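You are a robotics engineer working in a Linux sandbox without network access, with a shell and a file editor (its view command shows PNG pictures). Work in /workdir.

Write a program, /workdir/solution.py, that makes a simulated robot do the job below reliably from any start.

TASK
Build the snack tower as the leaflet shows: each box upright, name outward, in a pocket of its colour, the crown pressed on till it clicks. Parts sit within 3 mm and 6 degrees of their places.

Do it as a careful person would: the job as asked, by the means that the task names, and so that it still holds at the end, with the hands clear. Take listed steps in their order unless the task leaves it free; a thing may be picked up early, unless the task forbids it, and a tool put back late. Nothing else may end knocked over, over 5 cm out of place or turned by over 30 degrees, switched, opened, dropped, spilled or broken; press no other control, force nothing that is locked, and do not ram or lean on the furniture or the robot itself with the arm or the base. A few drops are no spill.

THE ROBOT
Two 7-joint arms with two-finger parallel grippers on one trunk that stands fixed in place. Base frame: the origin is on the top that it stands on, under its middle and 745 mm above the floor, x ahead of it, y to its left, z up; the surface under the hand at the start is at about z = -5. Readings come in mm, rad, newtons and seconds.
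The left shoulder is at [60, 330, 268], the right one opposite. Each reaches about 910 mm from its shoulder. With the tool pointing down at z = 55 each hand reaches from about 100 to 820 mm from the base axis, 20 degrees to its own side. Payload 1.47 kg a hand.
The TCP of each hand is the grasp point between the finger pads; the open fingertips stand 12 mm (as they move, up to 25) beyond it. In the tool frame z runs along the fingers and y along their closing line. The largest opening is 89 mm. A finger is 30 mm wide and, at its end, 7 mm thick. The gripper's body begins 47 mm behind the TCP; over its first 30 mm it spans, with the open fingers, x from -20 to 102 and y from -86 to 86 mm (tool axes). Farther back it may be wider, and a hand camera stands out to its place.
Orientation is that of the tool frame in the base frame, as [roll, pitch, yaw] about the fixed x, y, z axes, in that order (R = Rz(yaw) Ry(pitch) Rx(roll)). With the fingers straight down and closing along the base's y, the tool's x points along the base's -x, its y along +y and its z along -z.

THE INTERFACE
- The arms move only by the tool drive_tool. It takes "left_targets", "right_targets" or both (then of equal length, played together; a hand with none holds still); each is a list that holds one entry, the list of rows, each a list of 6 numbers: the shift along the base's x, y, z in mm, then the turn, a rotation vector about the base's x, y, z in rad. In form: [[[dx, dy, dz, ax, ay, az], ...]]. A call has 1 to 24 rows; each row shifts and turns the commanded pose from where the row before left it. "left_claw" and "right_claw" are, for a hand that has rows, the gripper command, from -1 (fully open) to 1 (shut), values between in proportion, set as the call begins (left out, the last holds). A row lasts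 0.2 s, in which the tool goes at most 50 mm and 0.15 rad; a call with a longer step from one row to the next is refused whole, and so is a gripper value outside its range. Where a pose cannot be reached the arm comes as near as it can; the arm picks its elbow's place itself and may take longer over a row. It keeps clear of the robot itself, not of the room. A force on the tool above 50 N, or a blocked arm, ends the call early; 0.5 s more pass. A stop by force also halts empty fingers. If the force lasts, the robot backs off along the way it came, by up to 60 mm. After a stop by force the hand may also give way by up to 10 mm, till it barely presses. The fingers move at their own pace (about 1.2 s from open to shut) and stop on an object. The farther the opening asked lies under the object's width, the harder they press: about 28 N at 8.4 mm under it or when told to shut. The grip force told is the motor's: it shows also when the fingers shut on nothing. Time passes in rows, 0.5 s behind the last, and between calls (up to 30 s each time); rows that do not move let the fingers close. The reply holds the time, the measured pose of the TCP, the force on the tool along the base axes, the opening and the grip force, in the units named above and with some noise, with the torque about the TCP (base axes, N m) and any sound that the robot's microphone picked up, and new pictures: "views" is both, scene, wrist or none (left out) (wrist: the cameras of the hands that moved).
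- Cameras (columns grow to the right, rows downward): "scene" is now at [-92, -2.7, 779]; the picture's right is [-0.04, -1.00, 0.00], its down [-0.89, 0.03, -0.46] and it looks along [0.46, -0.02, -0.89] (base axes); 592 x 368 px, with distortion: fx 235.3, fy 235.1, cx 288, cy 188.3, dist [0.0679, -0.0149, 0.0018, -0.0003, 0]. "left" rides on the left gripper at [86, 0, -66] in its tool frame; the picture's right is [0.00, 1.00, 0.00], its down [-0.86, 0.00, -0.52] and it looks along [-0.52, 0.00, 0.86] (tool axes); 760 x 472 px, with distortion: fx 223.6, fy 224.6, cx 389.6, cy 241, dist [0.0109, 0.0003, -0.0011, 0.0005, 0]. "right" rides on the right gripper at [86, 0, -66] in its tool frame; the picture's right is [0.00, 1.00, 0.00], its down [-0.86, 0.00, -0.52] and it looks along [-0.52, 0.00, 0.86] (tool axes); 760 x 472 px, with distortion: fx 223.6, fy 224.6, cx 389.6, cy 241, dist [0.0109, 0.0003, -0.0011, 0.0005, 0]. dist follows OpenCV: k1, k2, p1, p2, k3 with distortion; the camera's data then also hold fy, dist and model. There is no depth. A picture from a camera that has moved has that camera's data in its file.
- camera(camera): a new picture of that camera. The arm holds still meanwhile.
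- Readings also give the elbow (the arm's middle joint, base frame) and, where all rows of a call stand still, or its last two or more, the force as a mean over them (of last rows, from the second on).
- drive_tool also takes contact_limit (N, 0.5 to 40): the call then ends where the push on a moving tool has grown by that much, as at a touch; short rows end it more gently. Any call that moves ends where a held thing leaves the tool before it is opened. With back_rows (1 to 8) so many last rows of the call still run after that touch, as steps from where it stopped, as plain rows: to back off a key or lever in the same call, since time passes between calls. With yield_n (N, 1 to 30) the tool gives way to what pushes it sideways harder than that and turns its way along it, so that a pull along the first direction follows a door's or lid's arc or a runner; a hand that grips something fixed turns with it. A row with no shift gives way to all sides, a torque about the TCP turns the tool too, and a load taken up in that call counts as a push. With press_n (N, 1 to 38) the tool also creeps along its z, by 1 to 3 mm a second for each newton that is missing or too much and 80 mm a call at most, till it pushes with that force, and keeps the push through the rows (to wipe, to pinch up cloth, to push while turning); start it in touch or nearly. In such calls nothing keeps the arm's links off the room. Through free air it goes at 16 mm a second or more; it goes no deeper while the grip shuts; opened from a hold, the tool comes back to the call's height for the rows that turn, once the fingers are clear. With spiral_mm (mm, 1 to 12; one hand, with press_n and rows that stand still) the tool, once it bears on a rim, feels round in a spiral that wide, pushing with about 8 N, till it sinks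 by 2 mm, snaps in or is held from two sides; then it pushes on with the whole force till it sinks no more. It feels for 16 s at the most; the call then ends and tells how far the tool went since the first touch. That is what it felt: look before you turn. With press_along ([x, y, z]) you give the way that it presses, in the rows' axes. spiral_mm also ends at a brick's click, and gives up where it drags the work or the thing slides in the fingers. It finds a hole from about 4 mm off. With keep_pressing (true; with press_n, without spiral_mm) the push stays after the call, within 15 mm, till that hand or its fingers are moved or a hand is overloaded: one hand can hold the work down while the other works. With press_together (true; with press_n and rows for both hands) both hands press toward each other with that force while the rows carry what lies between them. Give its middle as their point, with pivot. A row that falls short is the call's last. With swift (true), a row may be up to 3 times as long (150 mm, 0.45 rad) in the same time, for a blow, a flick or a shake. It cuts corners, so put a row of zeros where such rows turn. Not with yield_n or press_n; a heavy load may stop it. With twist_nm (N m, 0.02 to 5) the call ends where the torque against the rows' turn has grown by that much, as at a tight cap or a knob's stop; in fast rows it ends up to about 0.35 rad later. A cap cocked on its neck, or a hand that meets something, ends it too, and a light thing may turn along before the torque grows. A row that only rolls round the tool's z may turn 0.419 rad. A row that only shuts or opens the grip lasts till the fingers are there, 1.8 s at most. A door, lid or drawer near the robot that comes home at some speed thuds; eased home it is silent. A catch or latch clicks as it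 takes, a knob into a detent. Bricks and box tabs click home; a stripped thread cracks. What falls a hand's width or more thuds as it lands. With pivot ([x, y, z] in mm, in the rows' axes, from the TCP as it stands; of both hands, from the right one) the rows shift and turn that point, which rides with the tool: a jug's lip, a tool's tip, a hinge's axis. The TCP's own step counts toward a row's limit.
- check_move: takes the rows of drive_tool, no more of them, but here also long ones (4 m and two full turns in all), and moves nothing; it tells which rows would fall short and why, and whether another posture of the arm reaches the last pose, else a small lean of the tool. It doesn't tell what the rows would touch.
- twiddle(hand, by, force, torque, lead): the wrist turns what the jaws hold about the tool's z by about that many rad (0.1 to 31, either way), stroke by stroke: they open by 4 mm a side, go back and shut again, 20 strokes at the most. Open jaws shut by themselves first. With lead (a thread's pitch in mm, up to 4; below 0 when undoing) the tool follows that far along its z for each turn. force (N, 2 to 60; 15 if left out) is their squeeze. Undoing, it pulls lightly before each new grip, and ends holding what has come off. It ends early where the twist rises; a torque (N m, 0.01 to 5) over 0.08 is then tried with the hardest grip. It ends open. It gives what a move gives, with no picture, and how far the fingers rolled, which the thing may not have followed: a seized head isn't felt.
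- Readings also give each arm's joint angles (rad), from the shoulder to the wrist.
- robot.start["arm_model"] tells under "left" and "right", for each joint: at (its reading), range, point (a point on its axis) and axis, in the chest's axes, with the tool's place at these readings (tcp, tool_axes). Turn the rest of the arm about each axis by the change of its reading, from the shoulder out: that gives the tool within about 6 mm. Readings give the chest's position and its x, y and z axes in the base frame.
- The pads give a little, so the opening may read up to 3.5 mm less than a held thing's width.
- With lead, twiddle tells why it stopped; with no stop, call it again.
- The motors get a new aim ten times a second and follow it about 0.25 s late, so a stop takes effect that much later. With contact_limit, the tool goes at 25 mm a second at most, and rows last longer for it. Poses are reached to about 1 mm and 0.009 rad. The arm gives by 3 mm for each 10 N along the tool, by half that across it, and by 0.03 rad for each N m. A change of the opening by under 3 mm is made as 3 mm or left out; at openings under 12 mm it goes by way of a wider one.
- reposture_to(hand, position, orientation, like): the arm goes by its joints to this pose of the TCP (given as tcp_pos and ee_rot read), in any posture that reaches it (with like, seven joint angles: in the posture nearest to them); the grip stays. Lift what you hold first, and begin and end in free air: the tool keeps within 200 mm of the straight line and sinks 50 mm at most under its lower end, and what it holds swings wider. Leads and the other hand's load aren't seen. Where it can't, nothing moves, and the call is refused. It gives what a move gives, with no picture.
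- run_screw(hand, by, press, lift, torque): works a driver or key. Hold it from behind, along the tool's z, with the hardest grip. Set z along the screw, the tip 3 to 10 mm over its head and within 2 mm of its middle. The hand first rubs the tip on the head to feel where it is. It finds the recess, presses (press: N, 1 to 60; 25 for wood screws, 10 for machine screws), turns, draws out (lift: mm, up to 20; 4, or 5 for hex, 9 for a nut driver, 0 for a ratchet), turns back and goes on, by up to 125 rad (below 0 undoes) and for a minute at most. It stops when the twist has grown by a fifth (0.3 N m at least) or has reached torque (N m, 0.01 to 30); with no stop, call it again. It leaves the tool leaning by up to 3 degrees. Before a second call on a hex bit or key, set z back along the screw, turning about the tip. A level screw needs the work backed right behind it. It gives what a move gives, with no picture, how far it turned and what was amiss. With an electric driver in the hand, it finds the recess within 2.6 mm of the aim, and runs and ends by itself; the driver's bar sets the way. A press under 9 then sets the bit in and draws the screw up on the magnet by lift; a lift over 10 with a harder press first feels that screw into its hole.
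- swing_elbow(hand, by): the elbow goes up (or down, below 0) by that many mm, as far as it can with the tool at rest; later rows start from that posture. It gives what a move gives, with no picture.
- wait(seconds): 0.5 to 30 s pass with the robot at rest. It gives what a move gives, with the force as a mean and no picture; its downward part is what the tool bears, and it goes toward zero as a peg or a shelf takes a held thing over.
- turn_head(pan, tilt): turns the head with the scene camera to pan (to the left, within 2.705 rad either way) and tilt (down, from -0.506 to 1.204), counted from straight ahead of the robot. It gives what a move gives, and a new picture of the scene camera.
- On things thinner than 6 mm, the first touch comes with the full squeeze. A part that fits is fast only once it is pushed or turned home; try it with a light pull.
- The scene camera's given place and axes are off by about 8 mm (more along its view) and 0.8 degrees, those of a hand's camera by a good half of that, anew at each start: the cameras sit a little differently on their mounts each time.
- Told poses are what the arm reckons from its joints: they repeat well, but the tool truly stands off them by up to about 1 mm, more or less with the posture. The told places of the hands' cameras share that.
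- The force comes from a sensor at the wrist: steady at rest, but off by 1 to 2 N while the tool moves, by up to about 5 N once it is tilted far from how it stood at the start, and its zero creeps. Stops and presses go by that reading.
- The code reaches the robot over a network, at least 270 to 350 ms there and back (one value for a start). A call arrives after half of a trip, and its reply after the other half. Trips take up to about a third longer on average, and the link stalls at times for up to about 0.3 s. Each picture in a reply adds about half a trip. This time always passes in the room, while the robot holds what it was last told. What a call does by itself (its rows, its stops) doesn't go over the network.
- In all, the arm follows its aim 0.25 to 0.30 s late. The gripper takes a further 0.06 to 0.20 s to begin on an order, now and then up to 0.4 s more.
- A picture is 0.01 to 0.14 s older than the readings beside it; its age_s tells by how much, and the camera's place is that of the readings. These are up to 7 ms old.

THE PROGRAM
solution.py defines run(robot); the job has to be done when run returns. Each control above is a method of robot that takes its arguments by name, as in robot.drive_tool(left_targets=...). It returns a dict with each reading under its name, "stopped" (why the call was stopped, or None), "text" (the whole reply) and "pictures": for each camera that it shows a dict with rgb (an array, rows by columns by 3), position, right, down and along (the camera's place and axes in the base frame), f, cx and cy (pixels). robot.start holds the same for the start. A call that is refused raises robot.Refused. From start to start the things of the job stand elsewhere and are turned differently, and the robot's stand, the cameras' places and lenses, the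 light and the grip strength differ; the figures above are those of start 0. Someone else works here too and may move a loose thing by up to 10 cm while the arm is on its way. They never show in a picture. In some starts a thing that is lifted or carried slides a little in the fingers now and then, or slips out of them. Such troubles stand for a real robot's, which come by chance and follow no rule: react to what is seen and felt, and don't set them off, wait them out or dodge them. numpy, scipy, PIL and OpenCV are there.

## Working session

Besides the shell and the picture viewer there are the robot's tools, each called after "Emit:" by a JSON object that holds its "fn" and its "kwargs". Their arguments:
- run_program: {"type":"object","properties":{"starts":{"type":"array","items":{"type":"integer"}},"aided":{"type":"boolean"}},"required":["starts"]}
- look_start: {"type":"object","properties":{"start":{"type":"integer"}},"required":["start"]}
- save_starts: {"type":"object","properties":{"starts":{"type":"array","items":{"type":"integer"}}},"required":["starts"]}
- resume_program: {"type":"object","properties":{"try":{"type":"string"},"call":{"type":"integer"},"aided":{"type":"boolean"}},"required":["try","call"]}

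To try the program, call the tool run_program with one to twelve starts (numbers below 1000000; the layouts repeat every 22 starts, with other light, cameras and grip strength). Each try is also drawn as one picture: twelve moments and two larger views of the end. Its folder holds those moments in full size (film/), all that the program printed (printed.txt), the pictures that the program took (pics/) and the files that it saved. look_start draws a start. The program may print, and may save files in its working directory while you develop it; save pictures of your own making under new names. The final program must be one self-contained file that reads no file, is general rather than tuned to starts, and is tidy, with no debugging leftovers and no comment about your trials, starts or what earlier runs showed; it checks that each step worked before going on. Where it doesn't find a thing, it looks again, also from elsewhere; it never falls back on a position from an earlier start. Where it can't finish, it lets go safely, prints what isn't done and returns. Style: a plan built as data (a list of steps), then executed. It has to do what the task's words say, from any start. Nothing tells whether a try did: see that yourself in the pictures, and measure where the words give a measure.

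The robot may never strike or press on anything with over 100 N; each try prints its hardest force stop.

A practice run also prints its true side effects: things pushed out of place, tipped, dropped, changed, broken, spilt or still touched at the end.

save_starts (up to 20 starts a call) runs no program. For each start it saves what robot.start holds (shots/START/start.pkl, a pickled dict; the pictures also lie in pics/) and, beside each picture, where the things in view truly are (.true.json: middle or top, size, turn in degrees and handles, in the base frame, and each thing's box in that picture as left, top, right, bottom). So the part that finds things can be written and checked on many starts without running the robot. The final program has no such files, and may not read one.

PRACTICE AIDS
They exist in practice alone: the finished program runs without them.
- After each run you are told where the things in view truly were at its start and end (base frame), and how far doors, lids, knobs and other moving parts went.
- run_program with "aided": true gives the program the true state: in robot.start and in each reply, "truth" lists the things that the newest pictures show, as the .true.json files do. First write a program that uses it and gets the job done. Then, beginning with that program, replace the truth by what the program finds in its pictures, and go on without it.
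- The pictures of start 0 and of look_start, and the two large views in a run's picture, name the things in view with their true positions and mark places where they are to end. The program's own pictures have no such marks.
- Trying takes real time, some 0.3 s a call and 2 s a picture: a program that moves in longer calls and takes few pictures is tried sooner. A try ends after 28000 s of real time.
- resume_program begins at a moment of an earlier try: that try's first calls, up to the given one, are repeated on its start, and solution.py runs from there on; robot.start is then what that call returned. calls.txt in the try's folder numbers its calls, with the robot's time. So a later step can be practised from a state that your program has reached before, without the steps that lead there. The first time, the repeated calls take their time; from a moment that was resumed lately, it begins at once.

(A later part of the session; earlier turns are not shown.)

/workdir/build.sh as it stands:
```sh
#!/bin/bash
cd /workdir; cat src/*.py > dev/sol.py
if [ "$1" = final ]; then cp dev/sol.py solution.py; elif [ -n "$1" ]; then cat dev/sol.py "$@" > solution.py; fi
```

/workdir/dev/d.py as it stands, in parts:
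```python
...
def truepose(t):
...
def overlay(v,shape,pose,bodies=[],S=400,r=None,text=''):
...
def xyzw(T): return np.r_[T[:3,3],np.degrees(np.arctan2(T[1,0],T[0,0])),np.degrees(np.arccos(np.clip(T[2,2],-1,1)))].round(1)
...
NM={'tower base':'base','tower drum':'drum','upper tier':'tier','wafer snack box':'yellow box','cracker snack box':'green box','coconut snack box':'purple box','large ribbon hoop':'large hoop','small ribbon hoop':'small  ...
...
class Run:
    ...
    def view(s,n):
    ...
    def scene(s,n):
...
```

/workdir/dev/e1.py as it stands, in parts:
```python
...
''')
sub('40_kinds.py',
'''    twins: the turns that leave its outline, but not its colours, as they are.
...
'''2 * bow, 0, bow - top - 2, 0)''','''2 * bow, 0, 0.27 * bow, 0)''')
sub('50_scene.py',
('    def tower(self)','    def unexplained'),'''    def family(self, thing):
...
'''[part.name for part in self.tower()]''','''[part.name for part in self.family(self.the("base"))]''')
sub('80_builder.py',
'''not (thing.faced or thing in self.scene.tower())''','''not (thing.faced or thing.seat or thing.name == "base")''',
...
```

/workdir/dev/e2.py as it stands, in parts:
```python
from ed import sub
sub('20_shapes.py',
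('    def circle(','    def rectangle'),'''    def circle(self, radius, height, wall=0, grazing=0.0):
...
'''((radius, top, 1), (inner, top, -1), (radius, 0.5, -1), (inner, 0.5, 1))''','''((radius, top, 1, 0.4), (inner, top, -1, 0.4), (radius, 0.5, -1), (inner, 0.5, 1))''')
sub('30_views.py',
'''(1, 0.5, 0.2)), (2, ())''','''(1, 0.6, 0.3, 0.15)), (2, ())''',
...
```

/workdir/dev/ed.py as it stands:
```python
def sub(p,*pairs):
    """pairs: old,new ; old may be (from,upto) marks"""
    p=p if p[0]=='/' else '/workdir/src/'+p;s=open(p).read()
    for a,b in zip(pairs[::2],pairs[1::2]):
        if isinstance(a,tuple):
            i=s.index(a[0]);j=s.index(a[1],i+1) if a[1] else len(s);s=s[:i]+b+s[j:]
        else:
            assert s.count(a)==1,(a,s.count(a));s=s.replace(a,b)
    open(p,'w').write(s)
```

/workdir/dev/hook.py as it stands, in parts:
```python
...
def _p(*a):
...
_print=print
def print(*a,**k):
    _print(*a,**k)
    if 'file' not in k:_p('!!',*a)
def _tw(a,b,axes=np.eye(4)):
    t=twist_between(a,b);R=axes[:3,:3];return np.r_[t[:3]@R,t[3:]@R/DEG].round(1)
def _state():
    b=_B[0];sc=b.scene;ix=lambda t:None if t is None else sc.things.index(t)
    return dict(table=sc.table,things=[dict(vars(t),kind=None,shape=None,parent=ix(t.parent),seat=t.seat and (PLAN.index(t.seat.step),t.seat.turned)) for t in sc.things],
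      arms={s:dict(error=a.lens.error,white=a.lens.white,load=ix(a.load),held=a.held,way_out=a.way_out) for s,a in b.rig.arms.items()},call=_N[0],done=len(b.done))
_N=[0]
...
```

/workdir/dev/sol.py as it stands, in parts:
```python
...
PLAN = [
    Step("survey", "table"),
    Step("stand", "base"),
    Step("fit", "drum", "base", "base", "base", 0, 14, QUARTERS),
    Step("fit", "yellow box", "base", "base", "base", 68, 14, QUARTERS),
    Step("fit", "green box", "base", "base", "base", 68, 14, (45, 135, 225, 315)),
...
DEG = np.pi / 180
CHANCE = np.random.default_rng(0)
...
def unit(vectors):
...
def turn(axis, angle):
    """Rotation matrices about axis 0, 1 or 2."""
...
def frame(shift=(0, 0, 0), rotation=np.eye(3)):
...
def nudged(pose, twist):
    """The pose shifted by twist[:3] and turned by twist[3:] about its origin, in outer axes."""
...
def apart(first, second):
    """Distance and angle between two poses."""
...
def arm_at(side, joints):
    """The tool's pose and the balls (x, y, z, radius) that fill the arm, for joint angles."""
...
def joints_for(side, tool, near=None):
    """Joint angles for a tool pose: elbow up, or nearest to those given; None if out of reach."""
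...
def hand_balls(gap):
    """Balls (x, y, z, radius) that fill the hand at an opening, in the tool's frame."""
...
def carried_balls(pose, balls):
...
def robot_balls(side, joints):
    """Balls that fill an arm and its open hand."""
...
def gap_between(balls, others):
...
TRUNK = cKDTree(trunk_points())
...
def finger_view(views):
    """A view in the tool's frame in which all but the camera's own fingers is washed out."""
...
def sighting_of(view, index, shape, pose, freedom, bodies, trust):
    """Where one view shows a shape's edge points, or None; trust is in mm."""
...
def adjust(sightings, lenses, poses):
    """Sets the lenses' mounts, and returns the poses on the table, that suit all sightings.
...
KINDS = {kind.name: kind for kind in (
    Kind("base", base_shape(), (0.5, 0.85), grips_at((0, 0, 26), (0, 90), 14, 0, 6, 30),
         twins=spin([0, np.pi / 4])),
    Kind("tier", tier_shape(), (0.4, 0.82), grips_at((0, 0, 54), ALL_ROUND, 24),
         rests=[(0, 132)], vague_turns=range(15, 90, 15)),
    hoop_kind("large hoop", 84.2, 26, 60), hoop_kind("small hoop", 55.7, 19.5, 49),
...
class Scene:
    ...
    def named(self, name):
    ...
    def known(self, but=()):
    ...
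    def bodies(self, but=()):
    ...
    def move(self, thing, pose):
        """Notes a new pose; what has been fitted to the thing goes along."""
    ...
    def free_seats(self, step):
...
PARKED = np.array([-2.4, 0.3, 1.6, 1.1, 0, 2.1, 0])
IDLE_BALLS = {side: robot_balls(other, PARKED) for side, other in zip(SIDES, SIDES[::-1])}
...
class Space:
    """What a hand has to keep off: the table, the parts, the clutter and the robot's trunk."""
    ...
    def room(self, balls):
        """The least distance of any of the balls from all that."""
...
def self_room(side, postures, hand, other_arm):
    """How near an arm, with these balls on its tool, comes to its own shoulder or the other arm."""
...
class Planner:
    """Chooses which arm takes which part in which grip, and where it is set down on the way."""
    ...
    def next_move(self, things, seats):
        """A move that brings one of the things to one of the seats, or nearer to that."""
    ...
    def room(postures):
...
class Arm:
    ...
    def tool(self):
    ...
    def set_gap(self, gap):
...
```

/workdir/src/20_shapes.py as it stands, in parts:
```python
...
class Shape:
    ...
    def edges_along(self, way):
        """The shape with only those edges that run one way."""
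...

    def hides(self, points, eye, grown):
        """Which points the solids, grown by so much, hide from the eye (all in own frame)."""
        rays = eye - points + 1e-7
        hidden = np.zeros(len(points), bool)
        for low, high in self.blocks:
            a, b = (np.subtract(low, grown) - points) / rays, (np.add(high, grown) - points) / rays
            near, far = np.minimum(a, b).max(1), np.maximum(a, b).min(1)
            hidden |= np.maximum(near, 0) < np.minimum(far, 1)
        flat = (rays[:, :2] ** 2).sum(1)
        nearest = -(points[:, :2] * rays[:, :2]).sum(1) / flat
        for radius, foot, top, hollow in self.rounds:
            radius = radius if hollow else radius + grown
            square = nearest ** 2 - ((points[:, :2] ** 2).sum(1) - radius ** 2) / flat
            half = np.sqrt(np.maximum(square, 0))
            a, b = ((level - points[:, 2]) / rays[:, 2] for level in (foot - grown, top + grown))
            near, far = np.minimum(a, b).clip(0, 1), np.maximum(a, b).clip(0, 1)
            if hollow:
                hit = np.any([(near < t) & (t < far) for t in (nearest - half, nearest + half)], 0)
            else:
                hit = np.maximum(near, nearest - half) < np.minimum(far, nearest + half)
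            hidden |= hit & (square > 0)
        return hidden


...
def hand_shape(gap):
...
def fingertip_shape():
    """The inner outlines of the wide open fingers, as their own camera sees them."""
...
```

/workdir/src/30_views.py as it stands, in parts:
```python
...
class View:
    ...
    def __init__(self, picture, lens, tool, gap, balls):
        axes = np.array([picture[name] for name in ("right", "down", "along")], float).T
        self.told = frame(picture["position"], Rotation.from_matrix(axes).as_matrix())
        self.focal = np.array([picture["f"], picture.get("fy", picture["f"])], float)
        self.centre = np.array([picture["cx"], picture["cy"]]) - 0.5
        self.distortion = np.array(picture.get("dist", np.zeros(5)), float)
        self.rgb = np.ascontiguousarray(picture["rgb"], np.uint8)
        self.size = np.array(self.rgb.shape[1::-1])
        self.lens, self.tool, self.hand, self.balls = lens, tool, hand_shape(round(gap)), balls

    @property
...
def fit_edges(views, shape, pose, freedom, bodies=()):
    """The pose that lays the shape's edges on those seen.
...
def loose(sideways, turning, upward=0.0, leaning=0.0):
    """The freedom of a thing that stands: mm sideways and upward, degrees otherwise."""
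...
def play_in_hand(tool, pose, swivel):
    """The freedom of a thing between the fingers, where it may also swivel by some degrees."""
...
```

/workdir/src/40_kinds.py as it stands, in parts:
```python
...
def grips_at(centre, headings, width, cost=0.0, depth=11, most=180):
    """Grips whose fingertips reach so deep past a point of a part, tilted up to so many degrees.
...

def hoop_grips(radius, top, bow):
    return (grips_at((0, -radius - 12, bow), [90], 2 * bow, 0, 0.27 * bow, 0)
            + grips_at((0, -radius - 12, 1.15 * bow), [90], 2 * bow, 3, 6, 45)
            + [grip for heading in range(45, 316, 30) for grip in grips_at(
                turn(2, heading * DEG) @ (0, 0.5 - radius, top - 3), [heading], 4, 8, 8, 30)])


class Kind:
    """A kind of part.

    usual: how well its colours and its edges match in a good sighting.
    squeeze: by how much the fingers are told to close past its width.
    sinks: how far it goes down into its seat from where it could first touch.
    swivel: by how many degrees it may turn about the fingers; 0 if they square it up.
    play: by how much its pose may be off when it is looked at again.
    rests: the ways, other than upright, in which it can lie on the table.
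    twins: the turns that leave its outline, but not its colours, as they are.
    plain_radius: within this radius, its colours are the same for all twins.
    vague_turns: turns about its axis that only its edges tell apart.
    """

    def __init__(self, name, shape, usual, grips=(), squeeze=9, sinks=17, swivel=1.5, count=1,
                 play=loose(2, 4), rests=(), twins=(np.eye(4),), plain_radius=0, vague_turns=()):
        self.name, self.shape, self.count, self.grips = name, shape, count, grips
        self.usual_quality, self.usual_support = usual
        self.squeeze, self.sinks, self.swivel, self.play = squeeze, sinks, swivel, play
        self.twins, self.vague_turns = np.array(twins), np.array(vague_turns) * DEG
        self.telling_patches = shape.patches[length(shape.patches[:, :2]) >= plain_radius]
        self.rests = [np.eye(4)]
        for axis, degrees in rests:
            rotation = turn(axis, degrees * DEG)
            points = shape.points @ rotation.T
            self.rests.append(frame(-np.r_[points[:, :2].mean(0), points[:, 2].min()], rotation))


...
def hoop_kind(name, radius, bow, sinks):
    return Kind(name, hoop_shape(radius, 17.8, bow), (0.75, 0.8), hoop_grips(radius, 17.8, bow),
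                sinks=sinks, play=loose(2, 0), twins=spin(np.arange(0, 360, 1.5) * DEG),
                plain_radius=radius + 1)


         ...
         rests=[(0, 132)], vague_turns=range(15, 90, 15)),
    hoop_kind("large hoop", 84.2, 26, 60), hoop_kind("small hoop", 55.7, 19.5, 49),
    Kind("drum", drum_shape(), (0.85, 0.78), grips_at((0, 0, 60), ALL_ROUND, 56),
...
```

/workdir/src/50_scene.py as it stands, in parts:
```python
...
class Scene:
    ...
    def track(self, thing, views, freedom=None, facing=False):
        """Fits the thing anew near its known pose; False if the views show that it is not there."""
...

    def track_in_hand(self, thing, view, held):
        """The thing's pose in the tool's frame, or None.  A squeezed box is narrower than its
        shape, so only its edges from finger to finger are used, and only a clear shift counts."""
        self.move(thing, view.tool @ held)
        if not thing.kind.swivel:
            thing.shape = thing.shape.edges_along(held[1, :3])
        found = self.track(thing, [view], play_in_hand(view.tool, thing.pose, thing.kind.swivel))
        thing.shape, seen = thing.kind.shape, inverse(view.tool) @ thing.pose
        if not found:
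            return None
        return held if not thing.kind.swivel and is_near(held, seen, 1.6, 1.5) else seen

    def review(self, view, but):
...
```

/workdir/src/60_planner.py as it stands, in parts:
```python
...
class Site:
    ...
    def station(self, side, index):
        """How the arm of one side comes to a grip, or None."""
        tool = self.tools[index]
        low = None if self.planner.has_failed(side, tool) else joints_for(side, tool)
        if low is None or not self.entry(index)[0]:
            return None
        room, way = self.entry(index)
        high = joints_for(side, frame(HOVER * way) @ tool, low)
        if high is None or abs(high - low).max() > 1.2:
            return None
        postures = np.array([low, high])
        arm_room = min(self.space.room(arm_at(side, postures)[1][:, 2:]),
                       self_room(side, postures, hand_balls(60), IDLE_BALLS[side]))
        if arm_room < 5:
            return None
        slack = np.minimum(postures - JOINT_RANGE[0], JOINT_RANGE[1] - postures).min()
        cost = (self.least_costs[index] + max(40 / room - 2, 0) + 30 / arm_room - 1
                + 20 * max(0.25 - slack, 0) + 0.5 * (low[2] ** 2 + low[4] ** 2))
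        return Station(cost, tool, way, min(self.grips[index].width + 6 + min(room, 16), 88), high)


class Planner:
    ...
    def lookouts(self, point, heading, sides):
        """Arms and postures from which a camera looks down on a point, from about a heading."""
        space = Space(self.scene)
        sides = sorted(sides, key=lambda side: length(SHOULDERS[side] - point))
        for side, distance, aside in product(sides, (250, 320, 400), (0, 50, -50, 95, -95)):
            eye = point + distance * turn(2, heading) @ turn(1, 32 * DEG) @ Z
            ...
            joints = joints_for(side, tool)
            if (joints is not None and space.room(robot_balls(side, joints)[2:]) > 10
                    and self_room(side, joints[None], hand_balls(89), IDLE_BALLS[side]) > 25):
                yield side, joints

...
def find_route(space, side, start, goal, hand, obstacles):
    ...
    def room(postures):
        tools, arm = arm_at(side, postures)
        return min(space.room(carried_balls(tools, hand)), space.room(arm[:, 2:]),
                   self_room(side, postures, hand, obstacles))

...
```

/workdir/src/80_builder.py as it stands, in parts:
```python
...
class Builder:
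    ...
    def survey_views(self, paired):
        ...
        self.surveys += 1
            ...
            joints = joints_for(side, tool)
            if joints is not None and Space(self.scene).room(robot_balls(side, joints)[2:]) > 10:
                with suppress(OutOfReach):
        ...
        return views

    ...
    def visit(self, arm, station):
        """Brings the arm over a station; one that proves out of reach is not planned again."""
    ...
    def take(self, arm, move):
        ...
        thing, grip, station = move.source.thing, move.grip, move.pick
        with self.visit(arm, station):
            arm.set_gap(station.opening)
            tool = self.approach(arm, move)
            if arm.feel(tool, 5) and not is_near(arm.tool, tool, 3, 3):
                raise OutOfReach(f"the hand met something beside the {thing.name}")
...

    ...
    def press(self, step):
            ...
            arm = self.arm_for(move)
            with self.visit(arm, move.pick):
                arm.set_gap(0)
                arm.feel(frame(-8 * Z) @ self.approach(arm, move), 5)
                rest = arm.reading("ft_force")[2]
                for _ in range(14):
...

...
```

View /tmp/a.png

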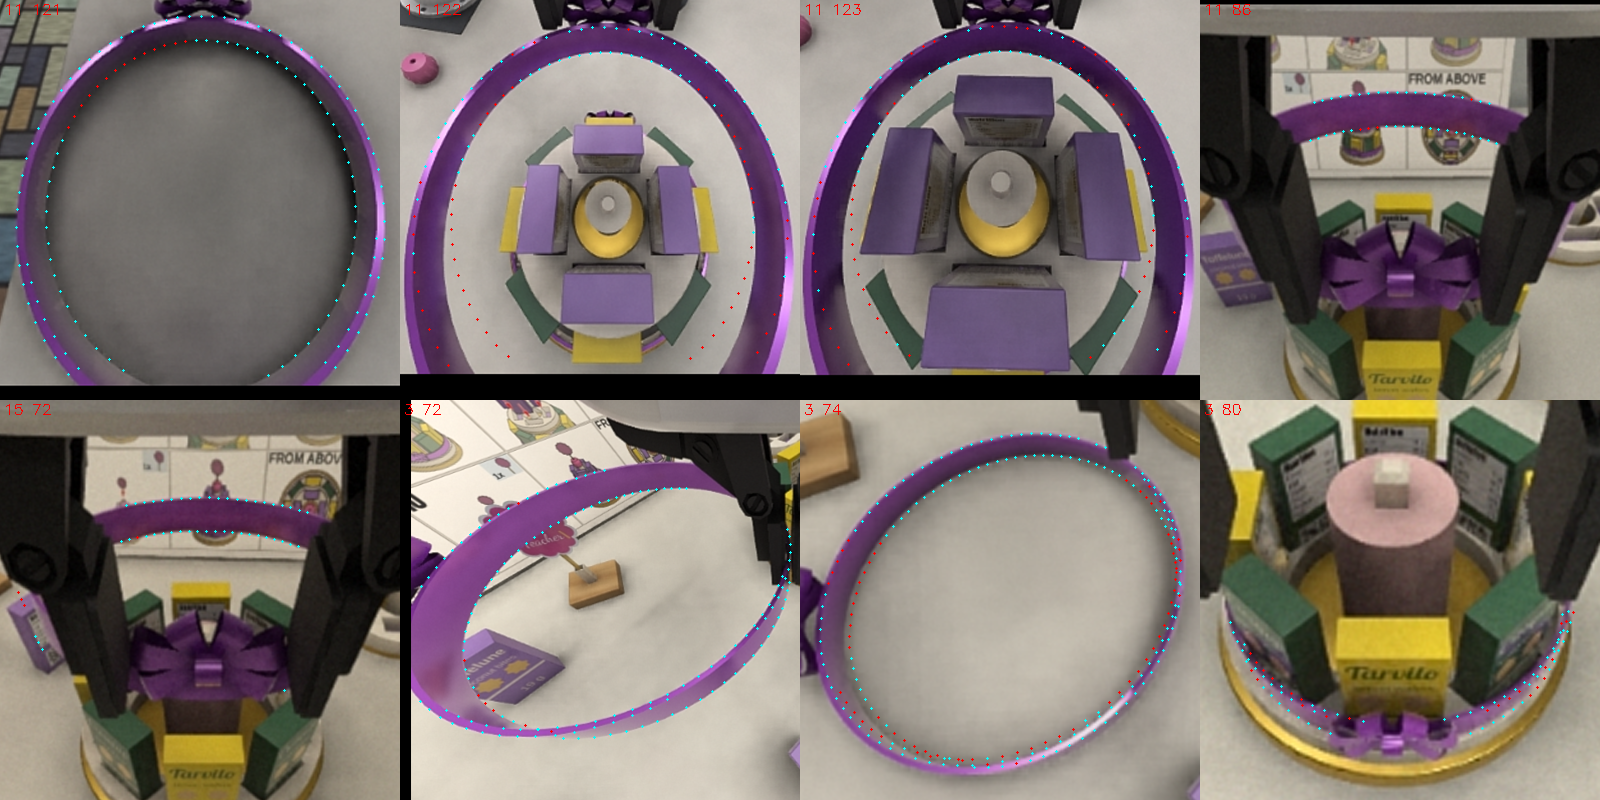

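```bash
cd /workdir/dev; cat > t24.py <<'E'
from d import *
R=Run('018_start11');n=122;sc=R.scene(n);t=sc.things[3];st=R.V[n]['state']['arms'][R.V[n]['side']];v=R.view(n);p=v.tool@st['held'];print(xyzw(p))
ims=[overlay(v,t.shape,p,[],520)]
F=sorted([fit_edges([v],t.shape,nudged(p,CHANCE.normal(size=6)*(3,3,3,.03,.03,0)),loose(1.5,0,1.5,1.5)) for k in range(60)],key=lambda f:-f.support)
for f in F[:4]:print(f.support,xyzw(f.pose))
ims.append(overlay(v,t.shape,F[0].pose,[],520))
R=Run('018_start3');n=74;sc=R.scene(n);t=sc.things[2];v=R.view(n);p=R.V[n]['tracked'][0][1]
F=sorted([fit_edges([v],t.shape,nudged(p,CHANCE.normal(size=6)*(3,3,3,.0,.0,0)),loose(1.5,0,1.5,0)) for k in range(60)],key=lambda f:-f.support)
for f in F[:4]:print(f.support,xyzw(f.pose))
ims.append(overlay(v,t.shape,F[0].pose,[],520))
cv2.imwrite('/tmp/a.png',np.hstack(ims))
E
OMP_NUM_THREADS=1 python3 t24.py
```

```text
[334.2  -8.9 224.3 -79.6   0.1]
0.48598426712839077 [332.6 -11.  215.3 -79.6   5.2]
0.47403746318521617 [333.1 -11.2 216.  -79.7   5.7]
0.46612999121880105 [329.1 -11.4 214.2 -79.6   0.1]
0.46090063747256454 [336.   -2.2 226.3 -79.5   6.3]
0.8397909679910917 [320.1  98.1  -7.6 135.    0. ]
0.839627223646385 [320.1  98.1  -7.6 135.    0. ]
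0.8393806600893169 [320.1  98.1  -7.6 135.    0. ]
0.8393318336400644 [320.1  98.1  -7.6 135.    0. ]
```

View /tmp/a.png

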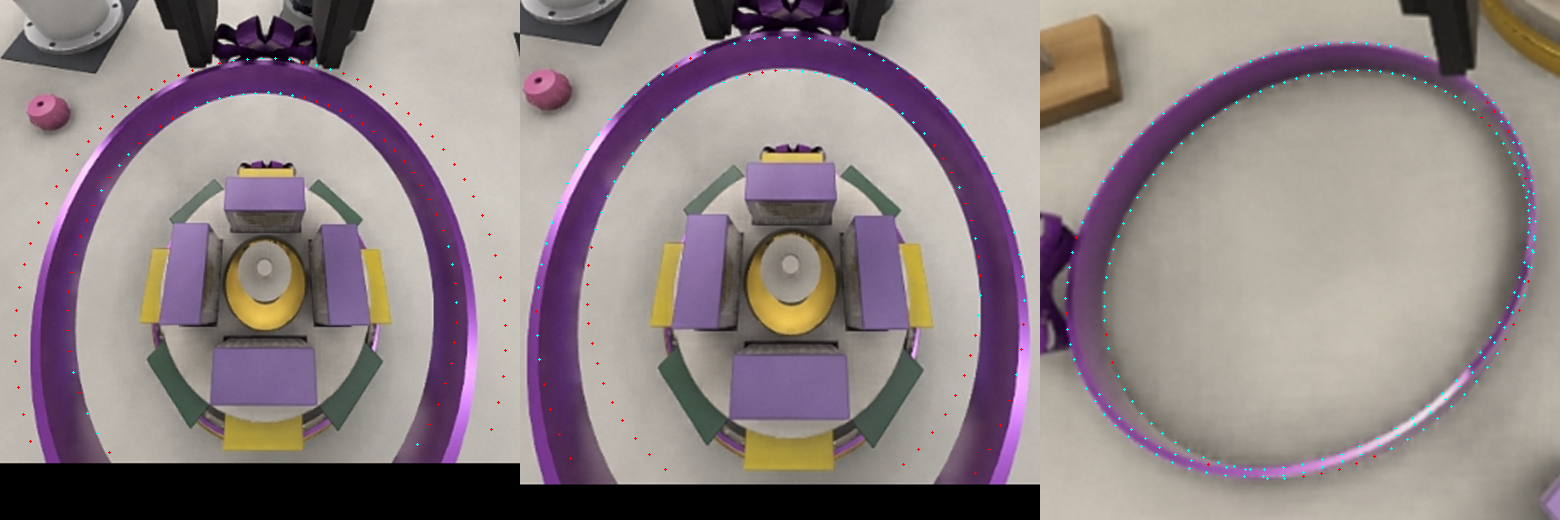

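```bash
cd /workdir/dev; cat > t24.py <<'E'
from d import *
R=Run('018_start11');ims=[]
for n in (122,123):
  sc=R.scene(122);t=sc.things[3];st=R.V[122]['state']['arms'][R.V[n]['side']];v=R.view(n);p=v.tool@st['held'];print(xyzw(p))
  def tilt(a):return v.tool@frame(15*Z)@frame(rotation=turn(1,a*DEG))@frame(-15*Z)@st['held']
  F=[fit_edges([v],t.shape,tilt(a),play_in_hand(v.tool,tilt(a),1.5)) for a in range(-30,31,3)];F.sort(key=lambda f:-f.support)
  for f in F[:3]:print(f.support,xyzw(f.pose))
  ims.append(overlay(v,t.shape,F[0].pose,[],520))
cv2.imwrite('/tmp/a.png',np.hstack(ims))
E
OMP_NUM_THREADS=1 python3 t24.py
```

```text
[334.2  -8.9 224.3 -79.6   0.1]
0.5124686181974578 [332.6 -10.8 214.8 -81.1   6.7]
0.509904118004068 [332.7 -10.8 214.8 -81.1   6.9]
0.5098971102776043 [332.5 -10.8 214.8 -81.    6.5]
[334.2  -7.4 167.  -78.6   2. ]
0.5100246853465481 [332.6  -9.  157.1 -79.9   5. ]
0.5095435565872029 [332.7  -8.9 157.  -79.8   5.4]
0.5056656860648372 [332.5  -9.  157.1 -79.7   4.7]
```

View /tmp/a.png

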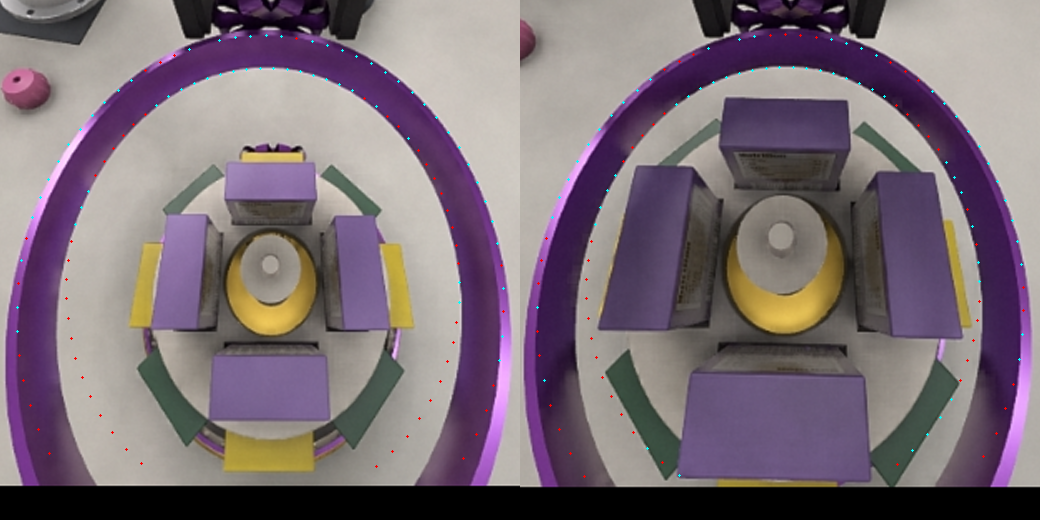

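```bash
cd /workdir/dev; grep -h -A4 "MOVE.*hoop" ../runs/018*/trace.txt | grep "held" | sort | uniq -c | sort -rn | head -20; cat > t24.py <<'E'
from d import *
R=Run('018_start11');ims=[]
for n in (122,123):
  sc=R.scene(122);t=sc.things[3];st=R.V[122]['state']['arms'][R.V[n]['side']];v=R.view(n);p=v.tool@st['held'];print(xyzw(p))
  def sq(a,b):
    s=copy(t.shape);s.edges=s.edges.copy();s.edges[:,:3]*=(a,b,b);s.edges[:,3:6]=unit(s.edges[:,3:6]*(a,b,b));s.rounds=[];return s
  F=[(fit_edges([v],sq(a,b),p,play_in_hand(v.tool,p,1.5)),a,b) for a in np.arange(.84,1,.02) for b in np.arange(1,1.09,.02)];F.sort(key=lambda f:-f[0].support)
  for f,a,b in F[:4]:print(f.support,xyzw(f.pose),a,b)
  ims.append(overlay(v,sq(*F[0][1:]),F[0][0].pose,[],400))
cv2.imwrite('/tmp/a.png',np.hstack(ims))
E
OMP_NUM_THREADS=1 python3 t24.py
```

```text
      1    held gap 52.9 F 24.2 [-0.1  0.   0.7  0.   0.   0. ]
      1    held gap 52.8 F 28.1 [ 0.7  0.  -0.2  0.   0.   0. ]
      1    held gap 52.8 F 27.8 [0.5 0.  0.3 0.  0.  0. ]
      1    held gap 52.8 F 27.3 [-0.3  0.   0.3  0.   0.   0. ]
      1    held gap 52.8 F 27.1 [-0.4  0.   0.1  0.   0.   0. ]
      1    held gap 52.8 F 27.0 [0.6 0.  0.2 0.  0.  0. ]
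      1    held gap 52.8 F 24.2 [ 0.3  0.  -0.2  0.   0.   0. ]
      1    held gap 52.8 F 23.8 [0.5 0.  0.  0.  0.  0. ]
      1    held gap 52.8 F 23.6 [ 0.6  0.  -0.2  0.   0.   0. ]
      1    held gap 52.8 F 23.5 [-0.5  0.  -0.3  0.   0.   0. ]
      1    held gap 52.8 F 23.5 [-0.2  0.  -0.2  0.   0.   0. ]
      1    held gap 52.8 F 23.0 [-0.3  0.   0.3  0.   0.   0. ]
      1    held gap 52.8 F 22.6 [0.1 0.  0.1 0.  0.  0. ]
      1    held gap 52.8 F 22.1 [-0.2  0.  -0.4  0.   0.   0. ]
      1    held gap 52.4 F 28.4 [0.2 0.  0.1 0.  0.  0. ]
      1    held gap 52.4 F 28.1 [-0.8  0.   0.   0.   0.   0. ]
      1    held gap 52.4 F 27.8 [-0.   0.  -0.1  0.   0.   0. ]
      1    held gap 52.4 F 27.8 [ 0.2  0.  -0.2  0.   0.   0. ]
      1    held gap 52.4 F 27.6 [0.6 0.  0.1 0.  0.  0. ]
      1    held gap 52.4 F 27.5 [-0.3  0.   0.2  0.   0.   0. ]
[334.2  -8.9 224.3 -79.6   0.1]
0.7951381255804335 [335.5 -10.  222.5 -80.5   1.3] 0.92 1.02
0.7926097465429935 [335.6  -9.9 224.7 -80.5   0.7] 0.9 1.0
0.7884961322162657 [335.8 -10.8 216.7 -81.5   2.5] 0.9800000000000001 1.08
0.786632635106578 [335.7 -10.7 218.9 -81.4   1.8] 0.9600000000000001 1.06
[334.2  -7.4 167.  -78.6   2. ]
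0.8139009841956752 [335.5  -8.3 162.8 -79.5   0.2] 0.9400000000000001 1.04
0.8108293871438027 [335.5  -8.3 165.1 -79.4   0.6] 0.92 1.02
0.8012011151257136 [335.5  -8.2 167.3 -79.4   1.3] 0.9 1.0
0.8002325164323599 [335.6  -8.4 160.6 -79.5   0.9] 0.9600000000000001 1.06
```

```bash
cd /workdir/dev; cat > t25.py <<'E'
from d import *
np.set_printoptions(precision=1)
def evaluate(R):
    out={}
    for n in range(22,min(len(R.V),90)):
        if R.V[n]['by']!='approach' or not R.V[n].get('tracked'):continue
        i,a,b=R.V[n]['tracked'][0];sc=R.scene(n);t=sc.things[i]
        T=[truepose(x) for x in R.V[n]['truth'] if NM.get(x['name'])==t.name and x['tilt']==0]
        T=[x for x in T if apart(x,b)[0]<8]
        if not T or 'hoop' in t.name:continue
        v=R.view(n);f=fit_edges([v],t.shape,frame(T[0][:3,3],b[:3,:3]),loose(1.5,1,2),sc.bodies([t]))
        out.setdefault(v.side,[]).append(np.r_[(f.pose[:3,3]-T[0][:3,3])])
    return {s:(len(o),np.median(o,0).round(1).tolist(),np.std(o,0).round(1).tolist()) for s,o in out.items()}
def calibrate(self, views,names,doubts):
        things = [thing for thing in self.known() if thing.name in names]
        lenses = list(dict.fromkeys(view.lens for view in views))
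        for doubt in doubts:
            sightings = [sighting_of(view, index, thing.shape, thing.pose, loose(doubt, doubt, doubt),
                                     self.bodies([thing]), 0.5)
                         for view in views for index, thing in enumerate(things)]
            for lens in lenses if doubt < 6 else ():
                view = finger_view([view for view in views if view.lens is lens])
                sightings.append(sighting_of(view, None, fingertip_shape(), view.tool,
                                             loose(1, 0, 2 * doubt), [], 0.1))
            if doubt==doubts[-1]:print('   sightings',[(sum(1 for s in sightings if s and s.view.lens is l),sum(1 for s in sightings if s and s.view.lens is l and s.index is None)) for l in lenses])
            poses = adjust(list(filter(None, sightings)), lenses, [thing.pose for thing in things])
            for thing, pose in zip(things, poses):
                self.move(thing, pose)
                self.table = pose[2, 3]
for name in sys.argv[1:]:
    R=Run('018_start'+name);N=[n for n in range(23) if R.V[n]['by'] in('view_from','survey_views')];sc=R.scene(N[-1]+1)
    print(name,len(N),'table',round(sc.table,1),[x['foot_top_z'][0] for x in R.V[0]['truth']][:1],[np.r_[l.error[:3],l.error[3:]/DEG] for l in R.L.values()],evaluate(R),flush=True)
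    V=[R.view(n) for n in N];t0=time.time()
    calibrate(sc,V,[k for k in KINDS if k not in('topper','crown')],(2,1))
    print('  all','table',round(sc.table,1),[np.r_[l.error[:3],l.error[3:]/DEG] for l in R.L.values()],evaluate(R),round(time.time()-t0),flush=True)
E
(OMP_NUM_THREADS=1 python3 t25.py 3 11 1 > /tmp/o1 2>&1 &  OMP_NUM_THREADS=1 python3 t25.py 15 6 0 > /tmp/o2 2>&1; wait); cat /tmp/o1 /tmp/o2
```

```text
3 21 table -10.7 [-10.0] [array([ -6.1,   8.7, -10.8,  -0.2,  -0. ,  -0.4]), array([ 3.3,  1. , -4.9,  0.2, -0.2,  0.4])] {'right': (9, [0.8, 1.0, 2.2], [0.3, 0.4, 0.4]), 'left': (8, [0.4, 0.3, 0.6], [0.4, 0.6, 0.3])}
   sightings [(163, 1), (150, 1)]
  all table -10.4 [array([ -6.1,   8.4, -10.8,  -0.2,  -0.1,  -0.3]), array([ 3.3,  0.4, -5.2,  0. , -0.1,  0.3])] {'right': (9, [0.9, 1.0, 2.2], [0.4, 0.3, 0.5]), 'left': (8, [0.5, 0.5, 0.4], [0.5, 0.7, 0.3])} 9
11 22 table -2.1 [-2.0] [array([-1.8, -0.3,  0.7,  0.4,  0. , -0.5]), array([-1.7,  0.2,  4.3, -0.5,  0.1, -0.4])] {'right': (10, [-0.8, -0.0, 0.5], [0.4, 0.2, 0.3]), 'left': (12, [-0.2, -0.1, 0.8], [0.3, 0.3, 0.5])}
   sightings [(155, 1), (147, 1)]
  all table -2.0 [array([-1.8, -0.5,  0.7,  0.4,  0. , -0.5]), array([-1.8,  0.2,  4.2, -0.5,  0.1, -0.4])] {'right': (10, [-0.9, -0.0, 0.6], [0.4, 0.2, 0.3]), 'left': (12, [-0.3, 0.0, 0.8], [0.3, 0.3, 0.5])} 9
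1 19 table -6.7 [-6.0] [array([ 0.6, -3. ,  3.8, -0.3,  0.5,  0.2]), array([ 2.2,  1.7,  0.5, -0.1, -0.1,  0.3])] {'right': (20, [0.5, 0.0, -0.2], [0.5, 0.4, 0.5])}
   sightings [(117, 1), (156, 1)]
  all table -6.8 [array([ 0.6, -3.1,  3.7, -0.3,  0.5,  0.2]), array([ 2.1,  1.8,  0.6, -0.1, -0.1,  0.3])] {'right': (20, [0.5, 0.1, -0.2], [0.4, 0.4, 0.5])} 8
15 22 table -8.7 [-9.0] [array([ 0.1,  3.2, -4.6,  0.1,  0. , -0.3]), array([ 3.7, -0.9, -1.1,  0. ,  0.3,  0.1])] {'left': (8, [0.1, 0.0, 0.3], [0.3, 0.3, 0.4]), 'right': (15, [-0.2, 0.4, 0.1], [0.6, 0.2, 0.4])}
   sightings [(167, 1), (169, 1)]
  all table -8.8 [array([ 0.1,  3.2, -4.6,  0.1,  0. , -0.3]), array([ 3.6, -0.7, -1. ,  0.1,  0.3,  0.1])] {'left': (8, [0.1, 0.0, 0.4], [0.3, 0.3, 0.4]), 'right': (15, [-0.3, 0.4, 0.1], [0.6, 0.2, 0.5])} 9
6 21 table -1.0 [-1.0] [array([ 2.8,  2.6,  1.8,  0. ,  0.2, -0.3]), array([ 2.2,  0.7, -4. ,  0.1, -0.5, -0.5])] {'right': (10, [0.0, -0.0, 0.2], [0.4, 0.3, 0.5]), 'left': (8, [-0.0, 0.3, -0.2], [0.3, 0.5, 0.4])}
   sightings [(133, 1), (162, 1)]
  all table -1.1 [array([ 2.7,  2.6,  1.8,  0. ,  0.2, -0.3]), array([ 2.1,  0.9, -3.9,  0.1, -0.5, -0.5])] {'right': (10, [0.0, -0.0, 0.3], [0.4, 0.3, 0.5]), 'left': (8, [-0.0, 0.3, -0.2], [0.3, 0.5, 0.4])} 8
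0 22 table -4.5 [-5.0] [array([ 1. ,  0.4,  1.3, -0.6,  0.1, -0.3]), array([ 3.6, -0.5, -2.1,  0.2,  0.2,  0.5])] {'left': (8, [0.2, -0.2, 0.3], [0.2, 0.5, 0.3]), 'right': (6, [-0.2, 0.3, 0.7], [0.6, 0.2, 0.4])}
   sightings [(147, 1), (147, 1)]
  all table -4.6 [array([ 1. ,  0.4,  1.4, -0.6,  0.1, -0.2]), array([ 3.5, -0.4, -2.1,  0.2,  0.2,  0.5])] {'left': (8, [0.2, -0.2, 0.3], [0.2, 0.5, 0.3]), 'right': (6, [-0.2, 0.3, 0.8], [0.5, 0.2, 0.4])} 9
```

```bash
cd /workdir/dev; cat > e3.py <<'E'
from ed import sub
sub('20_shapes.py',
'''    def hides(self, points, eye, grown):
        """Which''','''    def narrowed(self, share):
        """The shape with its edges drawn together along x."""
        shape = copy(self)
        shape.edges, shape.rounds = self.edges * np.r_[share, np.ones(11)], []
        return shape

    def hides(self, points, eye, grown):
        """Which''')
sub('40_kinds.py',
'play=loose(2, 4), rests','play=loose(2, 4, 1.2), rests',
'play=loose(2, 0)','play=loose(2, 0, 1.2)',
'55.7, 19.5, 49','55.7, 20, 49',
('def hoop_grips','class Kind'),'''def hoop_grips(radius, top, bow):
    """By the bow, best with the camera over the ring, or else by the band."""
    grips = (grips_at((0, -radius - 12, bow), [90], 2 * bow, 0, 0.27 * bow, 0)
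             + grips_at((0, -radius - 12, 1.15 * bow), [90], 2 * bow, 3, 6, 45))
    return ([grip._replace(cost=grip.cost + 6 * (grip.tool[1, 0] < 0)) for grip in grips]
            + [grip for heading in range(45, 316, 30) for grip in grips_at(
                turn(2, heading * DEG) @ (0, 0.5 - radius, top - 3), [heading], 4, 8, 8, 30)])


''')
sub('50_scene.py',
('    def track_in_hand','        found = self.track(thing, [view], play'),'''    def track_in_hand(self, thing, view, held):
        """The thing's pose in the tool's frame, or None.

        The grip narrows the small hoop and the boxes; of a box, only the edges from finger
        to finger are used, and only a clear shift counts.
        """
        self.move(thing, view.tool @ held)
        if thing.name == "small hoop" and view.gap > 20:
            thing.shape = thing.shape.narrowed(view.gap / 40.4)
        if not thing.kind.swivel:
            thing.shape = thing.shape.edges_along(held[1, :3])
''')
sub('30_views.py','''        self.lens, self.tool, self.hand, self.balls = lens, tool, hand_shape(round(gap)), balls
''','''        self.lens, self.tool, self.balls = lens, tool, balls
        self.gap, self.hand = gap, hand_shape(round(gap))
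''')
E
python3 e3.py && cd .. && ./build.sh && cd dev; grep -n "!!\|MOVE\|REFUSED" ../runs/018_start0/trace.txt | cut -c1-330 | head -30; cat ../runs/018_start0/printed.txt | head -12 | cut -c1-400
```

```text
5:MOVE call 50 t136 drum left 0 c0 w56 g0 lean 0/0 [428.3 194.2  -4.5] [293.8   7.1   9.5]
19:MOVE call 68 t185 yellow box right 0 c1 w18 g0 lean 0/0 [459.5   1.1  -4.5] [227.6  -8.9  10. ]
33:MOVE call 89 t230 yellow box right 90 c1 w18 g0 lean 0/0 [213.6 162.8  -4.5] [308.8 -59.1   9.4]
46:MOVE call 108 t268 yellow box right 180 c5 w42 g1 lean 0/0 [126.2  27.3  -4.5] [359.4  22.4   9.6]
59:MOVE call 127 t306 yellow box left 270 c16 w18 g3 lean 30/30 [180.3 297.4  -4.5] [278.2  73.5   9.5]
60:!! fit yellow box: there is no clear way for the left arm
61:MOVE call 129 t313 yellow box left 270 c19 w18 g0 lean 45/45 [180.3 297.4  -4.5] [278.2  73.5   9.5]
62:!! fit yellow box: left hand would fall short: row 2, 3, 4 (row 2: the arm would meet the robot's body; short by 10.0 mm and 0.0 rad; no clear posture reaches the last pose from here)
63:MOVE call 131 t319 yellow box left 270 c19 w18 g0 lean 45/45 [180.3 297.4  -4.5] [278.2  73.5   9.5]
64:!! fit yellow box: left hand would fall short: row 2, 3, 4 (row 2: the arm would meet the robot's body; short by 8.0 mm and 0.0 rad; no clear posture reaches the last pose from here)
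65:MOVE call 134 t327 yellow box left 270 c23 w18 g6 lean 30/30 [180.3 297.4  -4.5] [278.2  73.5   9.5]
66:!! fit yellow box: there is no clear way for the left arm
67:MOVE call 134 t327 yellow box left 270 c25 w42 g4 lean 15/15 [180.3 297.4  -4.5] [278.2  73.5   9.5]
72:!! fit yellow box: there is no clear way for the left arm
78:MOVE call 153 t367 yellow box left RELAY c12 w42 g1 lean 30/30 [180.9 297.1  -4.5] [404.  146.   -4.4]
79:!! fit yellow box: there is no clear way for the left arm
80:MOVE call 153 t367 yellow box left RELAY c19 w42 g5 lean 15/15 [180.9 297.1  -4.5] [404.  146.   -4.4]
85:!! fit yellow box: there is no clear way for the left arm
91:MOVE call 172 t406 yellow box left 270 c15 w18 g0 lean 30/30 [181.9 296.8  -4.5] [278.2  73.5   9.5]
92:!! fit yellow box: left hand would fall short: row 2, 3, 4 (row 2: the arm would meet the robot's body; short by 4.0 mm and 0.0 rad; no clear posture reaches the last pose from here; it does with the tool turned by [-0.244, 0.105, 0.0] rad about the base axes)
93:MOVE call 175 t412 yellow box left RELAY c19 w42 g5 lean 15/15 [181.9 296.8  -4.5] [404.  146.   -4.4]
98:!! fit yellow box: there is no clear way for the left arm
99:!! fit yellow box: there is no clear way for the left arm
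100:!! fit yellow box: there is no clear way for the left arm
101:!! fit yellow box: there is no clear way for the left arm
103:!! Not done: fit yellow box, fit green box, inspect base, fit large hoop, centre large hoop, fit tier, fit purple box, inspect tier, fit small hoop, centre small hoop, fit crown, press crown, fit topper, inspect tier
104:!! END real 538 cpu 98 sim 461 calls 190 pics 54
fit yellow box: there is no clear way for the left arm
fit yellow box: left hand would fall short: row 2, 3, 4 (row 2: the arm would meet the robot's body; short by 10.0 mm and 0.0 rad; no clear posture reaches the last pose from here)
fit yellow box: left hand would fall short: row 2, 3, 4 (row 2: the arm would meet the robot's body; short by 8.0 mm and 0.0 rad; no clear posture reaches the last pose from here)
fit yellow box: there is no clear way for the left arm
fit yellow box: there is no clear way for the left arm
fit yellow box: there is no clear way for the left arm
fit yellow box: there is no clear way for the left arm
fit yellow box: left hand would fall short: row 2, 3, 4 (row 2: the arm would meet the robot's body; short by 4.0 mm and 0.0 rad; no clear posture reaches the last pose from here; it does with the tool turned by [-0.244, 0.105, 0.0] rad about the base axes)
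fit yellow box: there is no clear way for the left arm
fit yellow box: there is no clear way for the left arm
fit yellow box: there is no clear way for the left arm
fit yellow box: there is no clear way for the left arm
```

```bash
cd /workdir/dev; cat >> d.py <<'E'
def scene_at(R,call):
    R.V.append(dict(state=R.log['states'][call]));sc=R.scene(len(R.V)-1);R.V.pop();return sc
E
cat > t26.py <<'E'
from d import *
R=Run('018_start0');sc=scene_at(R,127);pl=Planner(sc);st=PLAN[3]
th=[t for t in sc.named(st.part) if t.seat is None];print(xyzw(th[0].pose))
sp=Space(sc)
for k in range(5):
    m=pl.next_move(th,sc.free_seats(st));pl.failures.append((m.side,m.pick.tool));low=joints_for(m.side,m.pick.tool,m.pick.joints)
    print(m.side,round(m.cost),m.grip.width,'z',m.pick.tool[:3,2],'x',m.pick.tool[:3,0],'way',m.pick.way,m.pick.joints,low)
    for q in (m.pick.joints,low):
        T,arm=arm_at(m.side,q);H=carried_balls(T,hand_balls(89));d=TRUNK.query(H[:,:3])[0]-H[:,3];da=TRUNK.query(arm[:,:3])[0]-arm[:,3]
        print('   hand-trunk %.0f'%d.min(),hand_balls(89)[d.argmin()],'arm-trunk',da[5:].round(),'hand-shoulder',[round(gap_between(H,arm[j:j+1])) for j in range(5)],'wrist-shoulder',[round(gap_between(arm[-2:],arm[j:j+1])) for j in range(4)])
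    Q=np.linspace(PARKED,m.pick.joints,16);T,A=arm_at(m.side,Q)
    print('   path',[ (round(sp.room(carried_balls(T[i],hand_balls(89)))),round(sp.room(A[i,2:])),round(self_room(m.side,Q[i:i+1],hand_balls(89),IDLE_BALLS[m.side]))) for i in range(8,16)])
E
OMP_NUM_THREADS=1 python3 t26.py
```

```text
[ 180.3  297.4   -4.5 -112.4    0. ]
left 16 18 z [-0.19 -0.46 -0.87] x [-0.33 -0.8   0.5 ] way [0. 0. 1.] [ 0.51 -1.52 -0.9   2.9  -0.37  1.69 -1.57] [ 0.39 -1.36 -1.37  3.08 -0.83  1.43 -1.73]
   hand-trunk 6 [ 9.  51.  -3.   6.7] arm-trunk [140. 108.  66.  47.  62. 102.  74.] hand-shoulder [50, 79, 128, 192, 252] wrist-shoulder [129, 152, 194, 245]
   hand-trunk 6 [ 9.  51.  -3.   6.7] arm-trunk [127.  88.  38.  11.  25.  80.  69.] hand-shoulder [65, 130, 191, 250, 305] wrist-shoulder [114, 147, 194, 247]
   path [(30, 9, 153), (30, 5, 140), (30, 3, 125), (30, 4, 111), (30, 7, 97), (30, 13, 84), (23, 17, 73), (6, 19, 50)]
left 19 18 z [-0.27 -0.65 -0.71] x [-0.27 -0.65  0.71] way [0. 0. 1.] [-0.44 -0.73 -0.2   2.87  0.3   1.66 -2.58] [-0.39 -0.33 -0.21  3.    0.38  1.17 -2.81]
   hand-trunk 4 [ 9.  51.  -3.   6.7] arm-trunk [160. 145.  98.  64.  73. 119.  93.] hand-shoulder [5, 63, 139, 196, 251] wrist-shoulder [104, 144, 200, 249]
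   hand-trunk 4 [ 9.  51.  -3.   6.7] arm-trunk [156. 109.  50.  21.  48. 115.  93.] hand-shoulder [33, 109, 192, 255, 315] wrist-shoulder [112, 157, 210, 254]
   path [(30, 30, 120), (30, 30, 99), (30, 25, 77), (30, 21, 57), (30, 16, 40), (30, 12, 29), (20, 9, 23), (4, 6, 5)]
left 19 18 z [-0.27 -0.65 -0.71] x [ 0.27  0.65 -0.71] way [0. 0. 1.] [-0.44 -0.73 -0.2   2.87  0.3   1.66  0.56] [-0.39 -0.33 -0.21  3.    0.38  1.17  0.33]
   hand-trunk 4 [ -9.  -51.   -3.    6.7] arm-trunk [160. 145.  98.  64.  73. 119.  93.] hand-shoulder [23, 94, 165, 231, 285] wrist-shoulder [104, 144, 200, 249]
   hand-trunk 4 [ -9.  -51.   -3.    6.7] arm-trunk [156. 109.  50.  21.  48. 115.  93.] hand-shoulder [77, 144, 217, 274, 326] wrist-shoulder [112, 157, 210, 254]
   path [(30, 30, 141), (30, 30, 119), (30, 25, 97), (30, 21, 77), (30, 16, 59), (19, 12, 43), (20, 9, 32), (4, 6, 23)]
left 23 18 z [-0.19 -0.46 -0.87] x [-0.33 -0.8   0.5 ] way [0. 0. 1.] [ 0.51 -1.57 -1.    2.95 -0.48  1.68 -1.55] [ 0.42 -1.37 -1.53  3.08 -0.99  1.41 -1.7 ]
   hand-trunk 6 [ 9.  51.  -3.   6.7] arm-trunk [139. 105.  59.  36.  50.  92.  69.] hand-shoulder [47, 83, 131, 194, 255] wrist-shoulder [123, 147, 191, 244]
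   hand-trunk 6 [ 9.  51.  -3.   6.7] arm-trunk [130.  93.  43.  14.  26.  80.  69.] hand-shoulder [79, 142, 196, 254, 308] wrist-shoulder [119, 151, 194, 247]
   path [(30, 8, 157), (30, 4, 145), (30, 3, 131), (30, 5, 119), (30, 9, 106), (30, 14, 95), (25, 18, 78), (6, 19, 47)]
left 25 42 z [-0.24  0.1  -0.97] x [ 0.89 -0.37 -0.26] way [0. 0. 1.] [ 1.37 -1.57 -0.83  2.89 -0.65  1.92  0.84] [ 1.21 -1.54 -1.36  3.08 -1.18  1.74  0.77]
   hand-trunk 26 [-40.   0. -90.  21.] arm-trunk [142. 111.  70.  52.  68.  95.  70.] hand-shoulder [78, 94, 138, 198, 249] wrist-shoulder [129, 146, 183, 232]
   hand-trunk 26 [-40.   0. -90.  21.] arm-trunk [133.  93.  41.  11.  23.  71.  66.] hand-shoulder [109, 132, 177, 234, 289] wrist-shoulder [115, 142, 188, 243]
   path [(30, 8, 170), (30, 4, 160), (30, 3, 151), (30, 4, 144), (30, 9, 137), (30, 14, 119), (30, 18, 99), (26, 19, 78)]
```

```bash
cd /workdir/dev; cat > e4.py <<'E'
from ed import sub
sub('60_planner.py',
'self.space.room(arm_at(side, postures)[1][:, 2:])','self.space.room(arm_at(side, postures)[1][:, 3:])',
'space.room(robot_balls(side, joints)[2:])','space.room(robot_balls(side, joints)[3:])',
'space.room(arm[:, 2:])','space.room(arm[:, 3:])')
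sub('80_builder.py',
'robot_balls(side, joints)[2:]','robot_balls(side, joints)[3:]',
'''        with self.visit(arm, station):
            arm.set_gap(station.opening)
''','''        arm.set_gap(station.opening)
        with self.visit(arm, station):
''',
'''            with self.visit(arm, move.pick):
                arm.set_gap(0)
''','''            arm.set_gap(0)
            with self.visit(arm, move.pick):
''')
sub('/workdir/dev/hook.py',
('def print(*a','def _tw'),'''_M=[]
def print(*a,**k):
    if 'file' in k:return _print(*a,**k)
    _p('!!',*a);s=' '.join(map(str,a))
    if s.startswith(('Traceback','END','The tower','Not done')):
        if _M:_print(' | '.join('%s x%d'%(m,_M.count(m)) for m in list(dict.fromkeys(_M))[:8]));_M.clear()
        _print(s[-400:] if s[:5]=='Trace' else s[:60])
    else:_M.append(s[:70])
''')
E
python3 e4.py && cd .. && ./build.sh dev/hook.py && cd dev && (OMP_NUM_THREADS=1 timeout 560 python3 p1.py 0 7 4 8 14 > /tmp/o1 2>&1 &  OMP_NUM_THREADS=1 timeout 560 python3 p1.py 10 20 18 9 > /tmp/o2 2>&1; wait); cat /tmp/o1 /tmp/o2
```

```text
0 11 lrrllrlrrlrrlrrrlr 1 yellow  l c16 w18 g3 lean 30/30 room 15/15
7 25 rrrllrrrrrrrrlrrrr 5 SHIFT 44 | green b l RELAY c7 w18 g3 lean 15/15 room 13/10 | FAIL yellow box [  40. -251.]
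4 31 rrrlrlrlrrrrrrllrrr 4 purple  l RELAY c9 w18 g3 lean 30/30 room 12/30
8 21 lllllllllrlrlllrrrl 2 large h r RELAY c10 w4 g8 lean 0/0 room 22/22 | purple  r c20 w42 g2 lean 15/15 room 8/5
14 22 lllrlllrrrrrrllrrrr 2 large h r RELAY c8 w52 g3 lean 30/30 room 30/30 | purple  r c15 w42 g2 lean 15/15 room 7/5
10 83 llrlrllrlrrrllllrrrr 7 SHIFT 42 | green b l RELAY c1 w18 g0 lean 0/0 room 12/30 | large h r c19 w52 g3 lean 45/45 room 30/13 | purple  l RELAY c1 w18 g0 lean 15/15 room 30/30
20 10 rllrrrlrllllrrrll 7 FAIL purple box [ 53. 429.]
18 19 llrlllllllllrlrllrrl 2 green b l RELAY c6 w42 g2 lean 15/15 room 8/30 | large h l RELAY c9 w4 g8 lean 0/0 room 15/22
9 60 rlrrrllrrrrrllrrrrrr 8 SHIFT 15 | yellow  r c15 w42 g2 lean 15/15 room 6/23 | large h r RELAY c10 w4 g8 lean 0/0 room 22/22 | purple  r RELAY c6 w18 g0 lean 30/30 room 30/30
```

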